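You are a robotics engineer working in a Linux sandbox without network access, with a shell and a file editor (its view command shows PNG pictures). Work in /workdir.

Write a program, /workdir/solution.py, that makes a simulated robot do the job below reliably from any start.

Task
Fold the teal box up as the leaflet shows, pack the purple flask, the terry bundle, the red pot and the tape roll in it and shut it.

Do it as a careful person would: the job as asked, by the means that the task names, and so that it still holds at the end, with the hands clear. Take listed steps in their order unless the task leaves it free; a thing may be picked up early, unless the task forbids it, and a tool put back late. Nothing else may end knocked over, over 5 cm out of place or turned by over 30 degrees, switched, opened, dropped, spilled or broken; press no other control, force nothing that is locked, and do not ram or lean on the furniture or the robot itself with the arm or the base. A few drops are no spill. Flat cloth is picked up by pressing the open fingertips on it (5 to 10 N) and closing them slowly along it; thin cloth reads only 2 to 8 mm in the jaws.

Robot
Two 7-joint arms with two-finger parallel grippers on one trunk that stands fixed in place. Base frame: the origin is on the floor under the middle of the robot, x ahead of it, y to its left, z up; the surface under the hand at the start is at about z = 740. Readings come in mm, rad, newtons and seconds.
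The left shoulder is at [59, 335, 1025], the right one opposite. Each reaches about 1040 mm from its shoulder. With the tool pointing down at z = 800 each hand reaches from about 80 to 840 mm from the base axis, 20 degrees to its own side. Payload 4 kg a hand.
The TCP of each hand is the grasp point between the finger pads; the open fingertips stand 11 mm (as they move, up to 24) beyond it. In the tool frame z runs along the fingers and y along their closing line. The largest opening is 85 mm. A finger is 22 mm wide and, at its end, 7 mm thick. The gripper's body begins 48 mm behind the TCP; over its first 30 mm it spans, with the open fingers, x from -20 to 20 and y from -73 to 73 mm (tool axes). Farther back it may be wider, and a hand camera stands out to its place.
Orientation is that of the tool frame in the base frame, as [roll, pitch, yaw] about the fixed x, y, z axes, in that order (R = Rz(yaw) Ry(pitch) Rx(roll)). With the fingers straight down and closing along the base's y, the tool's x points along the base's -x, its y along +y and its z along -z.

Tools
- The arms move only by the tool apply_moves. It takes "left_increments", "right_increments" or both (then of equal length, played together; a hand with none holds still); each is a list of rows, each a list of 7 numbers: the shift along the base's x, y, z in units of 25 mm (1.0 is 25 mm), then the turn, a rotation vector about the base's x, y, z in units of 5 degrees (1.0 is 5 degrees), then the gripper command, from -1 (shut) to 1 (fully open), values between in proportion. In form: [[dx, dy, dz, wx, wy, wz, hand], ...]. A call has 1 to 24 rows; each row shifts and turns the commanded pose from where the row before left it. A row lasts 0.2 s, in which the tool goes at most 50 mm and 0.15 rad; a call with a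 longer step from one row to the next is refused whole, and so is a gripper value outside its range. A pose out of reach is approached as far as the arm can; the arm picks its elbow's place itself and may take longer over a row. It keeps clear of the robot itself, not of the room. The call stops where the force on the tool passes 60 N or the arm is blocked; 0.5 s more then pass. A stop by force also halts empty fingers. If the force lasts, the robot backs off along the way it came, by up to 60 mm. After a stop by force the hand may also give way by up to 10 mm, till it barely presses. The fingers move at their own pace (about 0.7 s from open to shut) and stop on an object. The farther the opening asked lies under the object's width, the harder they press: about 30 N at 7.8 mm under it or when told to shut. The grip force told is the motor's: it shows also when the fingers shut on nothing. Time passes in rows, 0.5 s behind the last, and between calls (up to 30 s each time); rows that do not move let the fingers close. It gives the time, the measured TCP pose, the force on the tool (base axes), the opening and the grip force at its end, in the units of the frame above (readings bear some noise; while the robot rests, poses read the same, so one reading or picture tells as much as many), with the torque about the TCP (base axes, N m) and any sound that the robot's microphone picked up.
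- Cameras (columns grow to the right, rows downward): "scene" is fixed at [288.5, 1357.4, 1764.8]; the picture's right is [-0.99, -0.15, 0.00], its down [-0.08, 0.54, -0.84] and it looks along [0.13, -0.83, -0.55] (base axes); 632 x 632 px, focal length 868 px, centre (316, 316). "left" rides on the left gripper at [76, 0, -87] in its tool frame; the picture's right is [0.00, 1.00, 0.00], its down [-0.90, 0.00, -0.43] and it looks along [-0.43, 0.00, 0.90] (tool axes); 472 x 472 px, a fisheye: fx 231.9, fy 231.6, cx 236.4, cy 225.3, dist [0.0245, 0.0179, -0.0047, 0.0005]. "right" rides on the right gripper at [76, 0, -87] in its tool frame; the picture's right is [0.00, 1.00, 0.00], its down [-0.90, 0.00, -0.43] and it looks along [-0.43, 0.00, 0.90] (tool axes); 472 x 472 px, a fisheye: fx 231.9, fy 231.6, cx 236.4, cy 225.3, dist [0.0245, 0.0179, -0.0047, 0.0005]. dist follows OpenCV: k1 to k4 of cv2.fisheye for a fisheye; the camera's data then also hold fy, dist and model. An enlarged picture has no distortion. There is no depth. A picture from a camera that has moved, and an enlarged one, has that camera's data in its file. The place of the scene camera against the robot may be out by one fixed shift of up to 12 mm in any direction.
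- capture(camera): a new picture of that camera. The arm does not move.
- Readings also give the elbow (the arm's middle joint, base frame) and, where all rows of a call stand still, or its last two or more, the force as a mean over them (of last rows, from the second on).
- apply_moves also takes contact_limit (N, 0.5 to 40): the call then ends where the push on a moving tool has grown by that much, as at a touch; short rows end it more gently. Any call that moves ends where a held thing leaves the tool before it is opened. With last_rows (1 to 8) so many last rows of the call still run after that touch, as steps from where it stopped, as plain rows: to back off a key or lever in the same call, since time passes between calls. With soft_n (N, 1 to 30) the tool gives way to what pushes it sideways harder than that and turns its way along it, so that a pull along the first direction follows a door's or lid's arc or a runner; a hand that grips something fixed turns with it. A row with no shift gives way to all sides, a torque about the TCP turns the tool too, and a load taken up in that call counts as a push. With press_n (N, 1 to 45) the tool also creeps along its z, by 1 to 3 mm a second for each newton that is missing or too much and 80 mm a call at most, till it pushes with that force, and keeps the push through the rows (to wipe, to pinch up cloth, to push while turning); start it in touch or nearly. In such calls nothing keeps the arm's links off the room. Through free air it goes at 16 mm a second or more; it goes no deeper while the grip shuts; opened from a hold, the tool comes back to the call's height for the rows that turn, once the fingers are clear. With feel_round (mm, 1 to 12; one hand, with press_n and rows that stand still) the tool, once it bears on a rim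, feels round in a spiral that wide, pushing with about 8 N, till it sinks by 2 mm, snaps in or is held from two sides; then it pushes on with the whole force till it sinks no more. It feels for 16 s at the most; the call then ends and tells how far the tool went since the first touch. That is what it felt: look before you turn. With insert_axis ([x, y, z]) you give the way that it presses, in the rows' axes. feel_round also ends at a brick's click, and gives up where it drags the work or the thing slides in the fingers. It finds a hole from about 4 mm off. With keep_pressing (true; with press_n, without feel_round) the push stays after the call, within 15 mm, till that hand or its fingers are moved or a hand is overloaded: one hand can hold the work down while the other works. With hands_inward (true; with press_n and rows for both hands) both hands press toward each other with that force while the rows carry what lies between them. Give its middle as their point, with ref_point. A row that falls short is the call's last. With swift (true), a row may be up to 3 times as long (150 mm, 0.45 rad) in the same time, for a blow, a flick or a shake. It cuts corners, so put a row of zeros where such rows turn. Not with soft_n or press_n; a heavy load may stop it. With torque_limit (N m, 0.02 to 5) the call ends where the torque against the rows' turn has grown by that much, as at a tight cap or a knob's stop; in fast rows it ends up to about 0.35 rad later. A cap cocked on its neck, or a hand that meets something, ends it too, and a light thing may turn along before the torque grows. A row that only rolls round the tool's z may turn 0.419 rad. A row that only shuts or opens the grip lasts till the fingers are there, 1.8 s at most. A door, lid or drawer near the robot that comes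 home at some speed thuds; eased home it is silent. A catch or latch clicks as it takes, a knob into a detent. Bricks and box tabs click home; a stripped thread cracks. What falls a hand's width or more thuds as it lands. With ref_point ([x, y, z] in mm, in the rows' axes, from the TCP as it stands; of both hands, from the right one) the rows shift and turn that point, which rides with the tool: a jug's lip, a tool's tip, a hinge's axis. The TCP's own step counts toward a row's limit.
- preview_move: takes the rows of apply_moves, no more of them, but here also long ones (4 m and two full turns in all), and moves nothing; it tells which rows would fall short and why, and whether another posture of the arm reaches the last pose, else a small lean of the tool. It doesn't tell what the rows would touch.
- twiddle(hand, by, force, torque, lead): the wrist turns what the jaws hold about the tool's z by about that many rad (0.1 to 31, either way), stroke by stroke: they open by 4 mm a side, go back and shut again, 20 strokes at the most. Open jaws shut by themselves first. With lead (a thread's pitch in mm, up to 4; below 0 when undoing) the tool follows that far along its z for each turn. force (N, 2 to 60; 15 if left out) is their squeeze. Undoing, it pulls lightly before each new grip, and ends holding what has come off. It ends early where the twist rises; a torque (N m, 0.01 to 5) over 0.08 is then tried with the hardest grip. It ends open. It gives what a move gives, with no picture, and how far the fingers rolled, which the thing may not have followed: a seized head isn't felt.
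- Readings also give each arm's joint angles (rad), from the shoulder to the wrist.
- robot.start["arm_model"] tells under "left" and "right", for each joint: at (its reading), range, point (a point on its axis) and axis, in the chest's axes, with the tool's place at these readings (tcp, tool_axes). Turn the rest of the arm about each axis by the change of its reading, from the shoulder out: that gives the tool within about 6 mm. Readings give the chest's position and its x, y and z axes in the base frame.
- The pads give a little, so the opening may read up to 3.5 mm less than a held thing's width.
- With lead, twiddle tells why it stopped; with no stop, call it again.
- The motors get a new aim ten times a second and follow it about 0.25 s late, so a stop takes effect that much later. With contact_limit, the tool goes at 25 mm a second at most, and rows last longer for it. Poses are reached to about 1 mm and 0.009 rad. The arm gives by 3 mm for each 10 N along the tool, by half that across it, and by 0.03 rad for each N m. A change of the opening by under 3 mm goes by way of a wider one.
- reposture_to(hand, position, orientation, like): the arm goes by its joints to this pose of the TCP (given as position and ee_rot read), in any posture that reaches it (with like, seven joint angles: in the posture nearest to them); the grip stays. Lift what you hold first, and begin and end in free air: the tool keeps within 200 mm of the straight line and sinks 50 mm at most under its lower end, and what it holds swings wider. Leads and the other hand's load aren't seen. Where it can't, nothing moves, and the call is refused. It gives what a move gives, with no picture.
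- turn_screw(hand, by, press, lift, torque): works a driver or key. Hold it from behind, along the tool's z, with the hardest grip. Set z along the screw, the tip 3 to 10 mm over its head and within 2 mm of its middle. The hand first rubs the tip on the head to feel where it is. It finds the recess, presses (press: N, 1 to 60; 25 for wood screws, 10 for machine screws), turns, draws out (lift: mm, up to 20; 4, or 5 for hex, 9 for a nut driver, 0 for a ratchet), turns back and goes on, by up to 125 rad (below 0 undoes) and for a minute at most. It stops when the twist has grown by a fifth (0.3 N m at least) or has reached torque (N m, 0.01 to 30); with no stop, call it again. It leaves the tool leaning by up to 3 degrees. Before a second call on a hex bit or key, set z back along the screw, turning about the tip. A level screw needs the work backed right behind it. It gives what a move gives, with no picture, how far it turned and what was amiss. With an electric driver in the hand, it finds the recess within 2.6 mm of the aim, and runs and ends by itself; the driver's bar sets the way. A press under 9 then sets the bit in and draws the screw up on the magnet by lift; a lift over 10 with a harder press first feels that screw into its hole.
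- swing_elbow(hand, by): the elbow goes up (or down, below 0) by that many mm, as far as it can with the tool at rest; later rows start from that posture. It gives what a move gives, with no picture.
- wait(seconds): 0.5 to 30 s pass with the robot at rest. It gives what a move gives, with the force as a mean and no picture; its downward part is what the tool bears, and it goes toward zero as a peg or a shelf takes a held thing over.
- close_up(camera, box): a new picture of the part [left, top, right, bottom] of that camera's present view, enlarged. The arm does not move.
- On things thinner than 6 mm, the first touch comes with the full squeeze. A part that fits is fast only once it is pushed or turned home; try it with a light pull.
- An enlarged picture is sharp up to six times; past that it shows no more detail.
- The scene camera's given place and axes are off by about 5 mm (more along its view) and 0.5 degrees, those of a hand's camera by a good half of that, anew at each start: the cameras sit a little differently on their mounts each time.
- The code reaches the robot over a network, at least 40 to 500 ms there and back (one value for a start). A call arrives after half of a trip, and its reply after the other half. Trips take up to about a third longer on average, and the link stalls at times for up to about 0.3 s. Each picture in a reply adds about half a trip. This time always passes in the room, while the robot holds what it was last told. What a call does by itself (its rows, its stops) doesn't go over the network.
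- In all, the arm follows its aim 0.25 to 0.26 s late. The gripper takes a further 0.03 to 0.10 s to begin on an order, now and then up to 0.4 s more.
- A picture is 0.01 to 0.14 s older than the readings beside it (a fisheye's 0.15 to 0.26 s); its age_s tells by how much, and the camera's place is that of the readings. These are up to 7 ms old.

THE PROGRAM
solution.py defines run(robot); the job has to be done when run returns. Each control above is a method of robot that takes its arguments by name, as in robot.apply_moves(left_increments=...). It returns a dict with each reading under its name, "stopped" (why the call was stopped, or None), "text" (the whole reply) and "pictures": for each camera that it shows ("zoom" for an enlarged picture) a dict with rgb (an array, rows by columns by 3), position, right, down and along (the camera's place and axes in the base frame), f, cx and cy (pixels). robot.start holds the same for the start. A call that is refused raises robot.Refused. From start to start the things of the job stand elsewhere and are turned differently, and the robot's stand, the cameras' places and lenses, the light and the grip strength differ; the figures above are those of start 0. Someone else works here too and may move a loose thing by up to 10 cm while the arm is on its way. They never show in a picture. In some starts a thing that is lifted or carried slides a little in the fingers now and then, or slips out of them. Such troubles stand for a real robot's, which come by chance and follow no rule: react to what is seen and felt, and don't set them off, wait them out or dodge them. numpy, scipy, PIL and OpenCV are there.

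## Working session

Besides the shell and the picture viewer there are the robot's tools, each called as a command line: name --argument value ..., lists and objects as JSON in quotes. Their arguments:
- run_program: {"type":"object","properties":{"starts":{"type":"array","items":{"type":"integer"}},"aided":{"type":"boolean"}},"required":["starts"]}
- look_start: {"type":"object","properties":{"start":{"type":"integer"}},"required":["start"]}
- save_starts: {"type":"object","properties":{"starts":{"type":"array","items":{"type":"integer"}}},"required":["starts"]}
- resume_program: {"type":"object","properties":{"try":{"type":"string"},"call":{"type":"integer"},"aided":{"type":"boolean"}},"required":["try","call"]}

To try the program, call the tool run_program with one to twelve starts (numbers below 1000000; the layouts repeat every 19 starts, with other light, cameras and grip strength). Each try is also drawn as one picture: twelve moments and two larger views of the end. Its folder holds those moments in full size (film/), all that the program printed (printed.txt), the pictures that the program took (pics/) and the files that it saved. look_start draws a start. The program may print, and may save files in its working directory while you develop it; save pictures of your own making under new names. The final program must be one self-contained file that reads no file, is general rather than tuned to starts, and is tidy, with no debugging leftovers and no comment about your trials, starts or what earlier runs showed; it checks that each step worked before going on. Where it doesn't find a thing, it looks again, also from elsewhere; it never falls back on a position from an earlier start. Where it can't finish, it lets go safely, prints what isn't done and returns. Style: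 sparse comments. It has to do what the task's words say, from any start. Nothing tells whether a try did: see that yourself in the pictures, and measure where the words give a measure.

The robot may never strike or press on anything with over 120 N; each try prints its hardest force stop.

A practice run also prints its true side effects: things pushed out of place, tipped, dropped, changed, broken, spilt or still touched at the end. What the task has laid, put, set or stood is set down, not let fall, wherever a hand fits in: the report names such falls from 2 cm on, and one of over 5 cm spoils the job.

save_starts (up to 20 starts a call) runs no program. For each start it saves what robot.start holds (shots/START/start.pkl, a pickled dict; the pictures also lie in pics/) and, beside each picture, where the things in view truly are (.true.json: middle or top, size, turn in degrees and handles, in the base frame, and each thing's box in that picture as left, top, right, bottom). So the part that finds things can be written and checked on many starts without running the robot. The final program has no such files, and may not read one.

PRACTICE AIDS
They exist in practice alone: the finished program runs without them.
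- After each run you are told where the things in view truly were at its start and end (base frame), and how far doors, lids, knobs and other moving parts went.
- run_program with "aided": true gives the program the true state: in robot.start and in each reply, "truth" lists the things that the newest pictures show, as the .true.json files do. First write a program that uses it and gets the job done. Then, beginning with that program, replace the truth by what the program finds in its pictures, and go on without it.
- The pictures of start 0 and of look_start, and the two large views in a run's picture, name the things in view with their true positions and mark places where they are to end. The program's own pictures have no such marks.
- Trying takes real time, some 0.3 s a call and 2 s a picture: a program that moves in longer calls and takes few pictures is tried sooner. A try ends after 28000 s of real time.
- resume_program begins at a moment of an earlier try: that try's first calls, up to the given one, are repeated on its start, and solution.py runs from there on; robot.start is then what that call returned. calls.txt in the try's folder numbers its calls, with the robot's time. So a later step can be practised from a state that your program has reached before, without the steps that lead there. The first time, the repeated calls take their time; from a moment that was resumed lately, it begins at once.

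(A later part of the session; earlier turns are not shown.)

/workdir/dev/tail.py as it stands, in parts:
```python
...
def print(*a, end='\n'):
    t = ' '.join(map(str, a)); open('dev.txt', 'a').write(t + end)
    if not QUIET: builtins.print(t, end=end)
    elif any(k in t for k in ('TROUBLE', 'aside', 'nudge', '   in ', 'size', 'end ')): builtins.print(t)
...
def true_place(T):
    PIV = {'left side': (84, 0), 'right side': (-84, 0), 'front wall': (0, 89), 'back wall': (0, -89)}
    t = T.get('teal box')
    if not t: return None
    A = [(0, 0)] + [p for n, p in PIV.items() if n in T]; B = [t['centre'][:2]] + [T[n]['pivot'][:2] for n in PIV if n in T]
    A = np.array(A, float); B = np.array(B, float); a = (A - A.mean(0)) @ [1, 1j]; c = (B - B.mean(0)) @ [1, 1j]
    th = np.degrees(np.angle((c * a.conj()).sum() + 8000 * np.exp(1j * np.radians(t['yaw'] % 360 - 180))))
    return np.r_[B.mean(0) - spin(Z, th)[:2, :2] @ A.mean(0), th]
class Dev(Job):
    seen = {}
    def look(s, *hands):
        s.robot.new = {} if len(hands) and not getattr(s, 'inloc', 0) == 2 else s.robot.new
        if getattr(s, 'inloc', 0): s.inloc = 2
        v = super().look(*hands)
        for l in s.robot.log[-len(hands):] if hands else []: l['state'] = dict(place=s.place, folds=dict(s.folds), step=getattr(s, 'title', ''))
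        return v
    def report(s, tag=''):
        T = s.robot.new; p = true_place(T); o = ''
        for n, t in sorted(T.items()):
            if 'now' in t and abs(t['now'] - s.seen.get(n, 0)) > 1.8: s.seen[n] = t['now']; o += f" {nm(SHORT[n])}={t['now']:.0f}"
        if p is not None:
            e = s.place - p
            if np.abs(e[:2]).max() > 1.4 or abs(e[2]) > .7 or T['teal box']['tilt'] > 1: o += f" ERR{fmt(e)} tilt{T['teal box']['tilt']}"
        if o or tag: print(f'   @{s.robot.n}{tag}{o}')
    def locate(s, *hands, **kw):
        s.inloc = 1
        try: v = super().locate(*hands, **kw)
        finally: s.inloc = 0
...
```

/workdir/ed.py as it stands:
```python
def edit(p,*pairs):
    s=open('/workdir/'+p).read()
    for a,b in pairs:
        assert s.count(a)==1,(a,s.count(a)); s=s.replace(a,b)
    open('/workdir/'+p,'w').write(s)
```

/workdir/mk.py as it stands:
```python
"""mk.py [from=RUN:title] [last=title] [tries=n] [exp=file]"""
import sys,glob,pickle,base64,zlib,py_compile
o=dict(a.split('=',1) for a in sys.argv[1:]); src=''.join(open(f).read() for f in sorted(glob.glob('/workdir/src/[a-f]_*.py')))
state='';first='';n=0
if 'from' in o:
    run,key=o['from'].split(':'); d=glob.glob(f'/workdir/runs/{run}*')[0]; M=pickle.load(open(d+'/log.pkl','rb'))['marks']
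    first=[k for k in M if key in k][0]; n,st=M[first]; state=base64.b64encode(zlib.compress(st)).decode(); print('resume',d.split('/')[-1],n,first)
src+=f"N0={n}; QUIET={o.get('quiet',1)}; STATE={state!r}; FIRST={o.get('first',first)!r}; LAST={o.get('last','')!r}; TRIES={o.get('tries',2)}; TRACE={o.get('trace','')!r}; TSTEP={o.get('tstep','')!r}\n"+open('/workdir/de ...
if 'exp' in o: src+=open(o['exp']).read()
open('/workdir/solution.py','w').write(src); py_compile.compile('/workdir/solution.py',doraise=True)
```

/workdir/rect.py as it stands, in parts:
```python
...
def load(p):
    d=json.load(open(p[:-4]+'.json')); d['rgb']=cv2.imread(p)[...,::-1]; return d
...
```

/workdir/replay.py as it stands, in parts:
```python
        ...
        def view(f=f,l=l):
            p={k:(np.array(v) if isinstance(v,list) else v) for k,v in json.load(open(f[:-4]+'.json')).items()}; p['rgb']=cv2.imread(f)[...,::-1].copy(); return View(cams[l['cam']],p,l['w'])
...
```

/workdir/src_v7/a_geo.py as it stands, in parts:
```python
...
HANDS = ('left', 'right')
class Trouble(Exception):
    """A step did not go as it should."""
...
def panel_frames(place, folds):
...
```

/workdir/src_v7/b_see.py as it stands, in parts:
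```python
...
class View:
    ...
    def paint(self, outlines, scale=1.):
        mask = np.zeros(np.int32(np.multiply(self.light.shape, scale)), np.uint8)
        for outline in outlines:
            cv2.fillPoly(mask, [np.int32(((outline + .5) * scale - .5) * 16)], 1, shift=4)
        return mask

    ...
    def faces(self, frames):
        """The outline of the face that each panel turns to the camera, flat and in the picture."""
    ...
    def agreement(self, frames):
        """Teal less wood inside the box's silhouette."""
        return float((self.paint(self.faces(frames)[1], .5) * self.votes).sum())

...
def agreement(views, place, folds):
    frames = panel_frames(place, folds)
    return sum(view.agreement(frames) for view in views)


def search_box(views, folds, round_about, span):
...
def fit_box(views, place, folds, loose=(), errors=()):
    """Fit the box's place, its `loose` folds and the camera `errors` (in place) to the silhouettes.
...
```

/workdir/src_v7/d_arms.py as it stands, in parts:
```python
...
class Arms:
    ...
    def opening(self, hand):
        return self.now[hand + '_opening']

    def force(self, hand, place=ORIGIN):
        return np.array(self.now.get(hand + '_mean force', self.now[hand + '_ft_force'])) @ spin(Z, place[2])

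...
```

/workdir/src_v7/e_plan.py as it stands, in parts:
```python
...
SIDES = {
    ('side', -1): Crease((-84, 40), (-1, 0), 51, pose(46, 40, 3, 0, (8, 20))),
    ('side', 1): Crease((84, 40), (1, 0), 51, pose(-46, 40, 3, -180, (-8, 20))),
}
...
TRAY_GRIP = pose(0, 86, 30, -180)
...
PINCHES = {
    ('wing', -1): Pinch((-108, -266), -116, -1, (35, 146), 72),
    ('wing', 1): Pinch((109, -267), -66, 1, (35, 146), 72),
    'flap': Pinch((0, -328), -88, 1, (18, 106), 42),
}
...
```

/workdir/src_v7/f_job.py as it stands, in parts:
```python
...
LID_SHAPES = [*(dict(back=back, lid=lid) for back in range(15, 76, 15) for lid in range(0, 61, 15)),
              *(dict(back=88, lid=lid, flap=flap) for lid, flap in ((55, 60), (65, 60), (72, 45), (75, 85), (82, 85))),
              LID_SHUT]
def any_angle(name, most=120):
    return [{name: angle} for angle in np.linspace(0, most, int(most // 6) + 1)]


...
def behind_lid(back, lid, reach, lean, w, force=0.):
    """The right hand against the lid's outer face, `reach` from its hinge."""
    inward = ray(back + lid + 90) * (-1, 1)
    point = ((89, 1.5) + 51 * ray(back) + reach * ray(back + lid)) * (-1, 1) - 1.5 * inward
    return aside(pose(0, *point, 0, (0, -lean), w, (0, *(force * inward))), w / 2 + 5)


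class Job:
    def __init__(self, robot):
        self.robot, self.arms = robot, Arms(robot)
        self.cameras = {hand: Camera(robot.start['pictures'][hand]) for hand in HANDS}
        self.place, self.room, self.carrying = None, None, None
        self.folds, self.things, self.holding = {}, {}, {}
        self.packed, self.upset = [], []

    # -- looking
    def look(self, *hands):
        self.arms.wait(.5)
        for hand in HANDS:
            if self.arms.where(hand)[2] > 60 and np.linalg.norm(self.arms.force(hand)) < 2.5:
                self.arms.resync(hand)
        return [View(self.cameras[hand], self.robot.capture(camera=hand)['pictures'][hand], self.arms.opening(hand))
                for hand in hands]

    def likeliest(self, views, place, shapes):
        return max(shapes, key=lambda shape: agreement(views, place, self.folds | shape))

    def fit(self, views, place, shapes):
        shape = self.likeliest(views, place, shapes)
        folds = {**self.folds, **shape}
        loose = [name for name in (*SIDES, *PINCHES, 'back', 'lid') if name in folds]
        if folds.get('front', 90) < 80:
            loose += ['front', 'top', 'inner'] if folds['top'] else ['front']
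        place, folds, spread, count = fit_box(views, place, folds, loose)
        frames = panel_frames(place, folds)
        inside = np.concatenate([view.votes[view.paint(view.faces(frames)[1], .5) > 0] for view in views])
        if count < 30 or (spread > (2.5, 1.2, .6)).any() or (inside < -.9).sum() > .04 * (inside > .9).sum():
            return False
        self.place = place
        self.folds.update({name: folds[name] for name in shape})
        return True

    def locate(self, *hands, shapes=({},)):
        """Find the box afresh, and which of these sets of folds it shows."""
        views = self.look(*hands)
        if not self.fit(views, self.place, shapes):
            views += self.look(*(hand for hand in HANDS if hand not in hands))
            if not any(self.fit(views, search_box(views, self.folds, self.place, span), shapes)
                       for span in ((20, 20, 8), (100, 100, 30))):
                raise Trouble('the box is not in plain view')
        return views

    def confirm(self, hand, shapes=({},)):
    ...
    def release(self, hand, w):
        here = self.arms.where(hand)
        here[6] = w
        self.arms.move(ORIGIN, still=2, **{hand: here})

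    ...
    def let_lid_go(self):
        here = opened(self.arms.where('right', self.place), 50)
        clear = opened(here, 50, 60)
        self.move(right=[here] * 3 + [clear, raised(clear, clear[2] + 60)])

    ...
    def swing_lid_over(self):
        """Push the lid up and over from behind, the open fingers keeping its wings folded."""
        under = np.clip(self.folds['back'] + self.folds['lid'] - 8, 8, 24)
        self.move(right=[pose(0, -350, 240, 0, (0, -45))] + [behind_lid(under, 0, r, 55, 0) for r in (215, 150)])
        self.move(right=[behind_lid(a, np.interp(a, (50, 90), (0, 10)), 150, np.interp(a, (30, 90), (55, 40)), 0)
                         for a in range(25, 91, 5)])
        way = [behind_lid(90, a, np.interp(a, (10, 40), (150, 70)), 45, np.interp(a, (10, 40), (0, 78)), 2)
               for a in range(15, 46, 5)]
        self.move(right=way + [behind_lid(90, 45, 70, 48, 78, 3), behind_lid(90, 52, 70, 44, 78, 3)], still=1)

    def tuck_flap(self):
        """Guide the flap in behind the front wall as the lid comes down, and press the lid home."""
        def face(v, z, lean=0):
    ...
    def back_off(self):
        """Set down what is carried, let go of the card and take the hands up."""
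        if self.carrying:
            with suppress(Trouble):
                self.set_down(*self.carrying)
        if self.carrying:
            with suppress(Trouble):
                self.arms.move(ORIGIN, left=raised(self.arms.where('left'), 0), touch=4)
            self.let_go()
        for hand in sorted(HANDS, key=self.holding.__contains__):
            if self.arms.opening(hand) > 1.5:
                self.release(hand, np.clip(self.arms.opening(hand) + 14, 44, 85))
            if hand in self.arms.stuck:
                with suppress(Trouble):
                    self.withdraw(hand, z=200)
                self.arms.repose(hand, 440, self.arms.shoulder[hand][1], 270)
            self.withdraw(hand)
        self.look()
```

```bash
cd /workdir && python3 - <<'EOF'
import pickle,glob,numpy as np
out=[]
for d in sorted(glob.glob('runs/05[5-9]*')+glob.glob('runs/06*')+glob.glob('runs/070*')):
    try: L=pickle.load(open(d+'/log.pkl','rb'))['log']
    except Exception: continue
    for l in L[-80:]:
        if l['call']=='apply_moves' and l['r']['right_opening']>74 and 5<l['r']['left_opening']<14 and l['r']['right_position'][2]<840:
            r=l['r'];out.append((round(float(np.linalg.norm(r.get('right_mean force',r['right_ft_force']))),1),d[5:]))
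print(sorted(out))
EOF
```

```text
[(0.4, '059_start311'), (0.8, '059_start300'), (1.1, '059_start300'), (1.2, '059_start306'), (1.2, '059_start311'), (1.2, '059_start311'), (1.2, '060_start309'), (1.5, '059_start300'), (1.7, '059_start300'), (1.7, '059_start311'), (1.7, '060_start300'), (1.9, '059_start303'), (1.9, '059_start313'), (1.9, '060_start307'), (1.9, '069_start314'), (2.0, '059_start314'), (2.0, '060_start308'), (2.1, '070_start310'), (2.2, '060_start312'), (2.3, '059_start300'), (2.4, '069_start313'), (2.5, '059_start300'), (2.5, '060_start304'), (2.5, '060_start305'), (2.5, '069_start301'), (2.5, '070_start306'), (2.6, '059_start311'), (2.6, '069_start302'), (2.7, '060_start311'), (2.8, '059_start302'), (3.0, '059_start300'), (3.0, '070_start310'), (3.0, '070_start314'), (3.1, '059_start301'), (3.4, '059_start311'), (3.8, '070_start303'), (21.3, '070_start308')]
```

```bash
cd /workdir && cat > /tmp/e1.py <<'EOF'
import sys; sys.path.insert(0,'/workdir')
from ed import edit
edit('/workdir/src/e_plan.py',("(-108, -266), -116, -1, (35, 146), 72)","(-108, -266), -116, -1, (35, 146), 78)"),("(109, -267), -66, 1, (35, 146), 72)","(109, -267), -66, 1, (35, 146), 78)"))
edit('/workdir/src/f_job.py',
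('''    def fit(self, views, place, shapes):
        shape =''','''    def fit(self, views, place, shapes):
        """The box's place and folds, fitted from this place on; None if the views do not bear them out."""
        shape ='''),
('''            return False
        self.place = place
        self.folds.update({name: folds[name] for name in shape})
        return True

    def locate(self, *hands, shapes=({},)):
        """Find the box afresh, and which of these sets of folds it shows."""
        views = self.look(*hands)
        if not self.fit(views, self.place, shapes):
            views += self.look(*(hand for hand in HANDS if hand not in hands))
            if not any(self.fit(views, search_box(views, self.folds, self.place, span), shapes)
                       for span in ((20, 20, 8), (100, 100, 30))):
                raise Trouble('the box is not in plain view')
        return views
''','''            return None
        return place, self.folds | {name: folds[name] for name in shape}

    def guesses(self, views, shapes):
        """Places that the box may have slid to."""
        yield search_box(views, self.folds, self.place, (20, 20, 8))
        place = self.place
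        for span in ((100, 140, 30), (50, 70, 15)):
            place = search_box(views, self.folds | self.likeliest(views, place, shapes), place, span)
            yield place

    def locate(self, *hands, shapes=({},)):
        """Find the box afresh, and which of these sets of folds it shows."""
        views = self.look(*hands)
        fits = [self.fit(views, self.place, shapes)]
        if self.disturbed or not fits[0]:
            views += self.look(*(hand for hand in HANDS if hand not in hands))
            fits += [self.fit(views, place, shapes) for place in self.guesses(views, shapes)]
        if not any(fits):
            raise Trouble('the box is not in plain view')
        self.place, self.folds = max(filter(None, fits), key=lambda fit: agreement(views, *fit))
        self.disturbed = False
        return views
'''),
('''        self.packed, self.upset = [], []
''','''        self.packed, self.upset, self.disturbed = [], [], False
'''),
('''        """Push the lid up and over from behind, the open fingers keeping its wings folded."""''',
 '''        """Push the lid up and over from behind; at the end one finger is on the lid and one on the back wall."""'''),
('''behind_lid(90, 52, 70, 44, 78, 3)], still=1)
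''','''behind_lid(90, 52, 70, 44, 78, 3)], still=1)
        if np.linalg.norm(self.arms.force('right')) > 12:
            raise Trouble('the lid catches on the walls')
'''),
('''        """Set down what is carried, let go of the card and take the hands up."""
''','''        """Set down what is carried, let go of the card and take the hands up."""
        self.disturbed = True
'''),
('''                self.release(hand, np.clip(self.arms.opening(hand) + 14, 44, 85))
''','''                self.release(hand, np.clip(self.arms.opening(hand) + 14, 44, 85))
                if hand == 'right' and self.holding.get('left') is TRAY_GRIP:
                    with suppress(Trouble):
                        self.let_lid_go()
'''))
EOF
python3 /tmp/e1.py; cat dev/tail.py
```

```text
# ---- dev harness
import sys, pickle, time, base64, traceback, zlib
import builtins
def print(*a, end='\n'):
    t = ' '.join(map(str, a)); open('dev.txt', 'a').write(t + end)
    if not QUIET: builtins.print(t, end=end)
    elif any(k in t for k in ('TROUBLE', 'aside', 'nudge', '   in ', 'size', 'end ')): builtins.print(t)
class Proxy:
    def __init__(s, r): s.r = r; s.start = r.start; s.Refused = r.Refused; s.n = N0; s.T = {}; s.log = []; s.new = {}; s.t = 0
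    def __getattr__(s, k):
        f = getattr(s.r, k)
        def g(**kw):
            r = f(**kw); s.n += 1; s.t = r.get('t', s.t)
            T = {t['name'].replace('teal box ', ''): t for t in r.get('truth', []) or []}
            if k == 'capture': s.T.update(T); s.new.update(T)
            s.log.append(dict(n=s.n, call=k, truth=T if k == 'capture' else None, r={a: b for a, b in r.items() if a not in ('pictures', 'truth')}, cam=kw.get('camera')))
            if 'left the tool' in str(r.get('stopped')): print('   LEFT', s.n)
            if r.get('heard'): print('   heard', r['heard'], 'call', s.n)
            return r
        return g
def fmt(v, d=1): return '[' + ' '.join(f'{x:.{d}f}' for x in v) + ']'
SHORT = {'left side': ('side', 1), 'right side': ('side', -1), 'left lid wing': ('wing', 1), 'right lid wing': ('wing', -1), 'lid flap': 'flap', 'back wall': 'back', 'lid': 'lid', 'front wall': 'front', 'wall top': 'top', 'inner wall': 'inner',
         'left front ear': ('ear', 1, 1), 'right front ear': ('ear', -1, 1), 'left back ear': ('ear', 1, -1), 'right back ear': ('ear', -1, -1)}
def nm(k): return k if isinstance(k, str) else k[0][0] + ''.join('+' if x > 0 else '-' for x in k[1:])
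def true_place(T):
    PIV = {'left side': (84, 0), 'right side': (-84, 0), 'front wall': (0, 89), 'back wall': (0, -89)}
    t = T.get('teal box')
    if not t: return None
    A = [(0, 0)] + [p for n, p in PIV.items() if n in T]; B = [t['centre'][:2]] + [T[n]['pivot'][:2] for n in PIV if n in T]
    A = np.array(A, float); B = np.array(B, float); a = (A - A.mean(0)) @ [1, 1j]; c = (B - B.mean(0)) @ [1, 1j]
    th = np.degrees(np.angle((c * a.conj()).sum() + 8000 * np.exp(1j * np.radians(t['yaw'] % 360 - 180))))
    return np.r_[B.mean(0) - spin(Z, th)[:2, :2] @ A.mean(0), th]
class Dev(Job):
    seen = {}
    def look(s, *hands):
        s.robot.new = {} if len(hands) and not getattr(s, 'inloc', 0) == 2 else s.robot.new
        if getattr(s, 'inloc', 0): s.inloc = 2
        v = super().look(*hands)
        for l in s.robot.log[-len(hands):] if hands else []: l['state'] = dict(place=s.place, folds=dict(s.folds), step=getattr(s, 'title', ''))
        return v
    def report(s, tag=''):
        T = s.robot.new; p = true_place(T); o = ''
        for n, t in sorted(T.items()):
            if 'now' in t and abs(t['now'] - s.seen.get(n, 0)) > 1.8: s.seen[n] = t['now']; o += f" {nm(SHORT[n])}={t['now']:.0f}"
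        if p is not None:
            e = s.place - p
            if np.abs(e[:2]).max() > 1.4 or abs(e[2]) > .7 or T['teal box']['tilt'] > 1: o += f" ERR{fmt(e)} tilt{T['teal box']['tilt']}"
        if o or tag: print(f'   @{s.robot.n}{tag}{o}')
    def locate(s, *hands, **kw):
        s.inloc = 1
        try: v = super().locate(*hands, **kw)
        finally: s.inloc = 0
        s.report(''.join(f' est {nm(k)}={s.folds[k]:.0f}' for k in kw.get('shapes', [{}])[0] if k not in ('top', 'inner'))); return v
    def peek(s, tag, *hands):
        s.look(*hands); s.report(' ' + tag + ' ' + ' '.join(f'{h[0]}{fmt(s.arms.where(h, s.place)[:3])}F{fmt(s.arms.force(h, s.place))}w{s.arms.opening(h)}' for h in hands))
    def move(s, **kw):
        r = super().move(**kw)
        if TRACE and any(k in getattr(s, 'title', '') for k in TSTEP.split(',')):
            s.robot.new = {}
            for c in TRACE.split(','): s.robot.capture(camera=c)
            s.report(' L%d ' % sys._getframe(1).f_lineno + ' '.join(f'{h[0]}{fmt(s.arms.where(h, s.place)[:3])}F{fmt(s.arms.force(h, s.place), 0)}w{s.arms.opening(h)}' for h in HANDS if h in kw))
        return r
    def drag(s, goal):
        p = s.place.copy(); super().drag(goal); print('   drag', fmt(goal - p, 0), 'got', fmt(s.place - p, 0), 'at', fmt(s.place, 0))
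    def lift_edge(s, h, c, grip, *a):
        n = len(s.robot.log); F = s.arms.force('left' if h == 'right' else 'right')[2]
        try: return super().lift_edge(h, c, grip, *a)
        finally:
          if h == 'left' or np.linalg.norm(s.robot.log[-2]['r'][h + '_ft_force']) < 4: print(f'   hold {F:.0f} grip {grip:.0f}', *(fmt(np.array(l['r'][h + '_ft_force']) @ spin(Z, s.place[2]), 0) for l in [l for l in s.robot.log[n:] if l['call'] == 'apply_moves'][1:-1]))
    def check_packed(s):
        try: super().check_packed()
        finally:
            T = s.robot.new; p = true_place(T)
            if p is not None and (s.upset or len(s.packed) == 4): print('   in', *(n[:3] + fmt(from_base(p, T[n]['centre']), 0) for n in SLOTS if n in T and abs(from_base(p, T[n]['centre'])[:2]).max() < 85))
    def put_aside(s, name, *a): print('   aside', name, '@', s.robot.n); super().put_aside(name, *a)
    def nudge(s, *a): print('   nudge @', s.robot.n); super().nudge(*a)
    def size_up(s, name):
        spot, lift, pitch = r = super().size_up(name); t = s.robot.T.get(name)
        if t: print('   size', name[:3], fmt(from_base(s.place, t['centre']), 0), f"tilt {t['tilt']} est pitch {pitch:.0f} err", fmt(np.r_[spot[:2], TABLE + lift + THINGS[name][2] / 2] - t['centre'], 0), f"yaw {(spot[2] - t['yaw'] + 90) % 180 - 90:.0f}" * (THINGS[name][0] > 60), f'gap {s.best_grip(name, *r)[1]:.0f}')
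        return r
    def state(s):
        a = s.arms
        return dict(cameras={h: c.__dict__ for h, c in s.cameras.items()}, place=s.place, room=s.room and s.room.__dict__, folds=s.folds, things=s.things, holding=s.holding, aim=a.aim, model=a.model, shoulder=a.shoulder, clicks=a.clicks, seen=s.seen,
                    more={k: v for k, v in s.__dict__.items() if k not in ('robot', 'arms', 'cameras', 'room', 'holding')})
    def mark(s, title):
        MARKS[title] = (s.robot.n, pickle.dumps(s.state()))
        pickle.dump(dict(log=s.robot.log, marks=MARKS), open('log.pkl', 'wb'))
MARKS = {}
def restore(robot):
    d = pickle.loads(zlib.decompress(base64.b64decode(STATE))); j = Dev.__new__(Dev); j.robot = robot; a = j.arms = Arms.__new__(Arms)
    a.robot = robot; a.stuck = set(); a.now = robot.r.start if 'left_position' in robot.r.start else robot.wait(seconds=.5)
    a.aim, a.model, a.shoulder, a.clicks = d['aim'], d['model'], d['shoulder'], d['clicks']; j.cameras = {}
    for h, c in d['cameras'].items(): j.cameras[h] = Camera.__new__(Camera); j.cameras[h].__dict__ = c
    j.room = Room(**d['room']); j.place, j.folds, j.things, j.seen = d['place'], d['folds'], d['things'], d['seen']
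    j.carrying = False; j.packed = []; j.upset = []; j.__dict__.update(d.get('more', {}))
    j.holding = {h: next((q for q in (BACK_HOLD, FRONT_HOLD, FRONT.holder, TRAY_GRIP) if (q == p).all()), p) for h, p in d['holding'].items()}
    return j
def run(robot):
    robot = Proxy(robot); job = restore(robot) if STATE else Dev(robot); on = not STATE
    try:
        if 'experiment' in globals(): return experiment(job)
        for title, step, args in job.steps():
            on = on or title == FIRST
            if not on: continue
            job.mark(title); job.title = title
            if title == LAST: return
            print(f'{title.replace("fold the ", "")} @{robot.n}', end='')
            for attempt in range(TRIES):
                try: step(*args, min(attempt, 4)); break
                except Trouble as e:
                    print('  TROUBLE', title, str(e)[:150], '@', robot.n, traceback.extract_tb(e.__traceback__)[1].name, [f.lineno for f in traceback.extract_tb(e.__traceback__)[1:4]]); job.back_off()
            else: return
            if title == 'look round': job.robot.new = job.robot.T; job.report(f' {fmt(job.place)} edge {job.room.edge} leaf {fmt(job.room.leaflet[0], 0)} {job.room.leaflet[1]} {job.room.leaflet[2]:.0f} things {len(job.things)} ' + ' '.join(fmt(c.error) for c in job.cameras.values()))
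    except Exception: traceback.print_exc()
    finally: job.mark('end'); print('end', robot.n, robot.t)Traceback (most recent call last):
  File "/tmp/e1.py", line 3, in <module>
    edit('/workdir/src/e_plan.py',("(-108, -266), -116, -1, (35, 146), 72)","(-108, -266), -116, -1, (35, 146), 78)"),("(109, -267), -66, 1, (35, 146), 72)","(109, -267), -66, 1, (35, 146), 78)"))
    ~~~~^^^^^^^^^^^^^^^^^^^^^^^^^^^^^^^^^^^^^^^^^^^^^^^^^^^^^^^^^^^^^^^^^^^^^^^^^^^^^^^^^^^^^^^^^^^^^^^^^^^^^^^^^^^^^^^^^^^^^^^^^^^^^^^^^^^^^^^^^^^^^^^^^^^^^^^^^^^^^^^^^^^^^^^^^^^^^^^^^^^^^^^^^^^^
  File "/workdir/ed.py", line 2, in edit
    s=open('/workdir/'+p).read()
      ~~~~^^^^^^^^^^^^^^^
FileNotFoundError: [Errno 2] No such file or directory: '/workdir//workdir/src/e_plan.py'
```

```bash
cd /workdir && sed -i "s#'/workdir/src/#'src/#g" /tmp/e1.py && python3 - <<'EOF'
s=open('/tmp/e1.py').read()
old=s[s.index("('''                self.release(hand, np.clip"):]
new='''(\'\'\'            if self.arms.opening(hand) > 1.5:
                self.release(hand, np.clip(self.arms.opening(hand) + 14, 44, 85))
\'\'\',\'\'\'            opening = self.arms.opening(hand)
            if hand == 'right' and 1.5 < opening < 6 and self.holding.get('left') is TRAY_GRIP:
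                self.let_lid_go()
            elif opening > 1.5:
                self.release(hand, np.clip(opening + 14, 44, 85))
\'\'\'))
'''
open('/tmp/e1.py','w').write(s.replace(old,new))
EOF
python3 /tmp/e1.py && sed -i 's/j.carrying = False; j.packed = \[\]; j.upset = \[\];/j.carrying = False; j.packed = []; j.upset = []; j.disturbed = False;/' dev/tail.py && cat > t23.py <<'EOF'
exec(open('replay.py').read())
def test(run,ns,shapes,folds_upd={}):
    caps={l['n']:l for l in load(run)}; views=[caps[n]['view']() for n in ns]; st=caps[ns[0]]['state']
    j=Job.__new__(Job); j.place=st['place'].copy(); j.folds=dict(st['folds'])|folds_upd; j.disturbed=True; j.look=lambda *h: list(views) if h else []
    T=caps[ns[0]]['truth']; t0=time.time()
    try: j.locate('left','right',shapes=shapes); r=(j.place.round(1),{k:round(j.folds[k]) for k in shapes[0]})
    except Trouble as e: r=e
    print(run,ns,'was',st['place'].round(),'->',r,'truth',T.get('teal box',{}).get('centre'),{k:T[k]['now'] for k in('back wall','lid') if k in T},round(time.time()-t0,1))
test('070_start315',(255,256),any_angle('back',48))
test('070_start315',(265,266),any_angle('back',48))
test('070_start308',(466,467),LID_SHAPES)
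test('070_start308',(442,443),LID_SHAPES)
EOF
python3 t23.py
```

```text
070_start315 (255, 256) was [ 471. -173.   -6.] -> (array([483.9, -51.8,  -6.3]), {'back': 28}) truth [483.0, -52.0, 741.0] {} 2.0
070_start315 (265, 266) was [ 471. -172.   -6.] -> (array([488.1, -52.7,  -7.3]), {'back': 28}) truth [483.0, -52.0, 741.0] {} 1.8
070_start308 (466, 467) was [ 392. -113.   -4.] -> the box is not in plain view truth [398.0, 22.0, 741.0] {'back wall': 44.6, 'lid': 19.8} 1.9
070_start308 (442, 443) was [ 390. -112.   -4.] -> (array([ 391.6, -113.1,   -4.3]), {'back': 25, 'lid': 2}) truth [390.0, -112.0, 741.0] {} 2.1
```

```bash
cd /workdir && cat > t24.py <<'EOF'
exec(open('replay.py').read())
caps={l['n']:l for l in load('070_start308')}; ns=(466,467); views=[caps[n]['view']() for n in ns]; st=caps[ns[0]]['state']
j=Job.__new__(Job); j.place=st['place'].copy(); j.folds=dict(st['folds']); print(j.folds)
print({k:t['now'] for k,t in caps[466]['truth'].items() if 'now' in t}, caps[466]['truth']['teal box'])
for p in [*j.guesses(views,LID_SHAPES),np.array([398,22,-4.])]:
    sh=j.likeliest(views,p,LID_SHAPES); folds=j.folds|sh
    loose = [name for name in (*SIDES, *PINCHES, 'back', 'lid') if name in folds]
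    place,folds,spread,count=fit_box(views,p,folds,loose); frames=panel_frames(place,folds)
    inside = np.concatenate([view.votes[view.paint(view.faces(frames)[1], .5) > 0] for view in views])
    print(p.round(),sh,place.round(1),{k:round(folds[k]) for k in loose},spread.round(2),count,(inside < -.9).sum()/(inside > .9).sum(),agreement(views,place,folds))
EOF
python3 t24.py
```

```text
{('side', -1): np.float64(87.00304916653967), ('side', 1): np.float64(84.52721943254662), ('ear', -1, -1): 94.0, ('ear', 1, -1): 90.0, ('ear', -1, 1): 94.0, ('ear', 1, 1): 90.0, 'front': 90, 'top': 86, 'inner': 94, 'back': 88, ('wing', -1): np.float64(72.83414545650139), ('wing', 1): np.float64(83.03871515822061), 'flap': 87, 'lid': 91}
{'right lid wing': 71.3, 'lid flap': 77.0, 'right side': 88.6, 'lid': 19.8, 'right back ear': 91.9, 'wall top': 80.7, 'right front ear': 89.9, 'left lid wing': 85.3, 'back wall': 44.6, 'inner wall': 98.4} {'name': 'teal box', 'centre': [398.0, 22.0, 741.0], 'size': [168.0, 178.0, 3.0], 'yaw': 176.0, 'tilt': 0, 'foot_top_z': [740.0, 743.0]}
[402. -51.   4.] {'back': 30, 'lid': 60} [399.6 -37.3   3.8] {('side', -1): 90, ('side', 1): 88, ('wing', -1): 74, ('wing', 1): 85, 'flap': 87, 'back': 20, 'lid': 60} [0.51 1.17 0.48] 41 0.13444976076555024 5568.5
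[398. -76.   3.] {'back': 60, 'lid': 45} [395.4 -56.9  -0.9] {('side', -1): 81, ('side', 1): 81, ('wing', -1): 73, ('wing', 1): 68, 'flap': 87, 'back': 58, 'lid': 41} [0.38 5.11 0.57] 50 0.1343379288233408 5514.75
[398. -70.   1.] {'back': 60, 'lid': 45} [395.3 -44.7  -2.8] {('side', -1): 81, ('side', 1): 85, ('wing', -1): 73, ('wing', 1): 83, 'flap': 87, 'back': 58, 'lid': 38} [0.35 1.57 0.48] 59 0.1199180586196029 5709.0
[398.  22.  -4.] {'back': 60, 'lid': 0} [399.6  23.   -4.6] {('side', -1): 81, ('side', 1): 82, ('wing', -1): 75, ('wing', 1): 83, 'flap': 79, 'back': 47, 'lid': 14} [0.24 0.27 0.17] 179 0.027722509616660035 7528.5
```

```bash
cd /workdir && python3 - <<'EOF'
from ed import edit
edit('src/f_job.py',('''        place = self.place
        for span in ((100, 140, 30), (50, 70, 15)):
            place = search_box(views, self.folds | self.likeliest(views, place, shapes), place, span)
            yield place
''','''        for i in np.unique(np.linspace(0, len(shapes) - 1, 4).astype(int)):
            yield search_box(views, self.folds | shapes[i], self.place, (100, 140, 30))
'''))
EOF
python3 t23.py; grep -n "\.fit(\|self.folds = \|folds = self.folds" src/*.py dev/*.py | head
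```

```text
070_start315 (255, 256) was [ 471. -173.   -6.] -> (array([483.9, -51.8,  -6.3]), {'back': 28}) truth [483.0, -52.0, 741.0] {} 2.9
070_start315 (265, 266) was [ 471. -172.   -6.] -> (array([488.1, -52.7,  -7.3]), {'back': 28}) truth [483.0, -52.0, 741.0] {} 2.8
070_start308 (466, 467) was [ 392. -113.   -4.] -> (array([399.7,  23. ,  -4. ]), {'back': 45, 'lid': 19}) truth [398.0, 22.0, 741.0] {'back wall': 44.6, 'lid': 19.8} 2.9
070_start308 (442, 443) was [ 390. -112.   -4.] -> (array([ 391.6, -113.1,   -4.3]), {'back': 25, 'lid': 2}) truth [390.0, -112.0, 741.0] {} 3.1
src/f_job.py:83:        fits = [self.fit(views, self.place, shapes)]
src/f_job.py:86:            fits += [self.fit(views, place, shapes) for place in self.guesses(views, shapes)]
src/f_job.py:89:        self.place, self.folds = max(filter(None, fits), key=lambda fit: agreement(views, *fit))
```

```bash
cd /workdir && python3 - <<'EOF'
from ed import edit
edit('src/f_job.py',('''        if not any(fits):
            raise Trouble('the box is not in plain view')
        self.place, self.folds = max(filter(None, fits), key=lambda fit: agreement(views, *fit))
''','''        fits = [(agreement(views, *fit), fit) for fit in fits if fit]
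        if not fits:
            raise Trouble('the box is not in plain view')
        best = max(score for score, _ in fits)
        self.place, self.folds = next(fit for score, fit in fits if score >= best - .04 * abs(best))
'''))
EOF
python3 t23.py; cat >> t23.py <<'EOF'
caps={l['n']:l for l in load('070_start315')}
for ns in ((255,256),(265,266)):
    views=[caps[n]['view']() for n in ns]; st=caps[ns[0]]['state']; j=Job.__new__(Job); j.place=st['place'].copy(); j.folds=dict(st['folds']); sh=any_angle('back',48)
    for p in [j.place,*j.guesses(views,sh)]:
        f=j.fit(views,p,sh); print(p.round(), f and (f[0].round(1),round(f[1]['back']),agreement(views,*f)))
EOF
python3 t23.py | tail -12
```

```text
070_start315 (255, 256) was [ 471. -173.   -6.] -> (array([484.6, -52. ,  -6.4]), {'back': 28}) truth [483.0, -52.0, 741.0] {} 2.9
070_start315 (265, 266) was [ 471. -172.   -6.] -> (array([487.7, -52.6,  -7.2]), {'back': 28}) truth [483.0, -52.0, 741.0] {} 2.8
070_start308 (466, 467) was [ 392. -113.   -4.] -> (array([399.5,  23. ,  -4.2]), {'back': 44, 'lid': 19}) truth [398.0, 22.0, 741.0] {'back wall': 44.6, 'lid': 19.8} 3.0
070_start308 (442, 443) was [ 390. -112.   -4.] -> (array([ 391.6, -113.1,   -4.3]), {'back': 25, 'lid': 2}) truth [390.0, -112.0, 741.0] {} 3.2
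[ 471. -173.   -6.] (array([ 470.9, -172.1,   -6.1]), 48, 5199.25)
[486. -51.  -4.] (array([484.6, -52. ,  -6.4]), 28, 8890.0)
[486. -51.  -4.] (array([484.6, -52. ,  -6.4]), 28, 8890.0)
[486. -51.  -5.] (array([484. , -51.8,  -6.3]), 28, 8898.0)
[483. -55.  -6.] (array([483.9, -51.8,  -6.3]), 28, 8899.25)
[485. -57.  -9.] (array([484. , -51.9,  -6.3]), 28, 8898.0)
[ 471. -172.   -6.] (array([ 471.5, -172.2,   -6.1]), 48, 5156.0)
[487. -56. -10.] (array([487.7, -52.6,  -7.2]), 28, 8746.5)
[485. -50.  -4.] (array([487.3, -52.4,  -7. ]), 28, 8744.25)
[485. -50.  -4.] (array([487.3, -52.4,  -7. ]), 28, 8744.25)
[483. -54.  -6.] (array([484.5, -51.9,  -6.4]), 28, 8753.75)
[489. -59. -10.] (array([488.1, -52.7,  -7.3]), 28, 8754.0)
```

```bash
cd /workdir && sed -i 's/^SEED=2;/SEED=3;/' dev/x_inject.py && python3 mk.py exp=dev/x_inject.py
```

```text
(no output)
```

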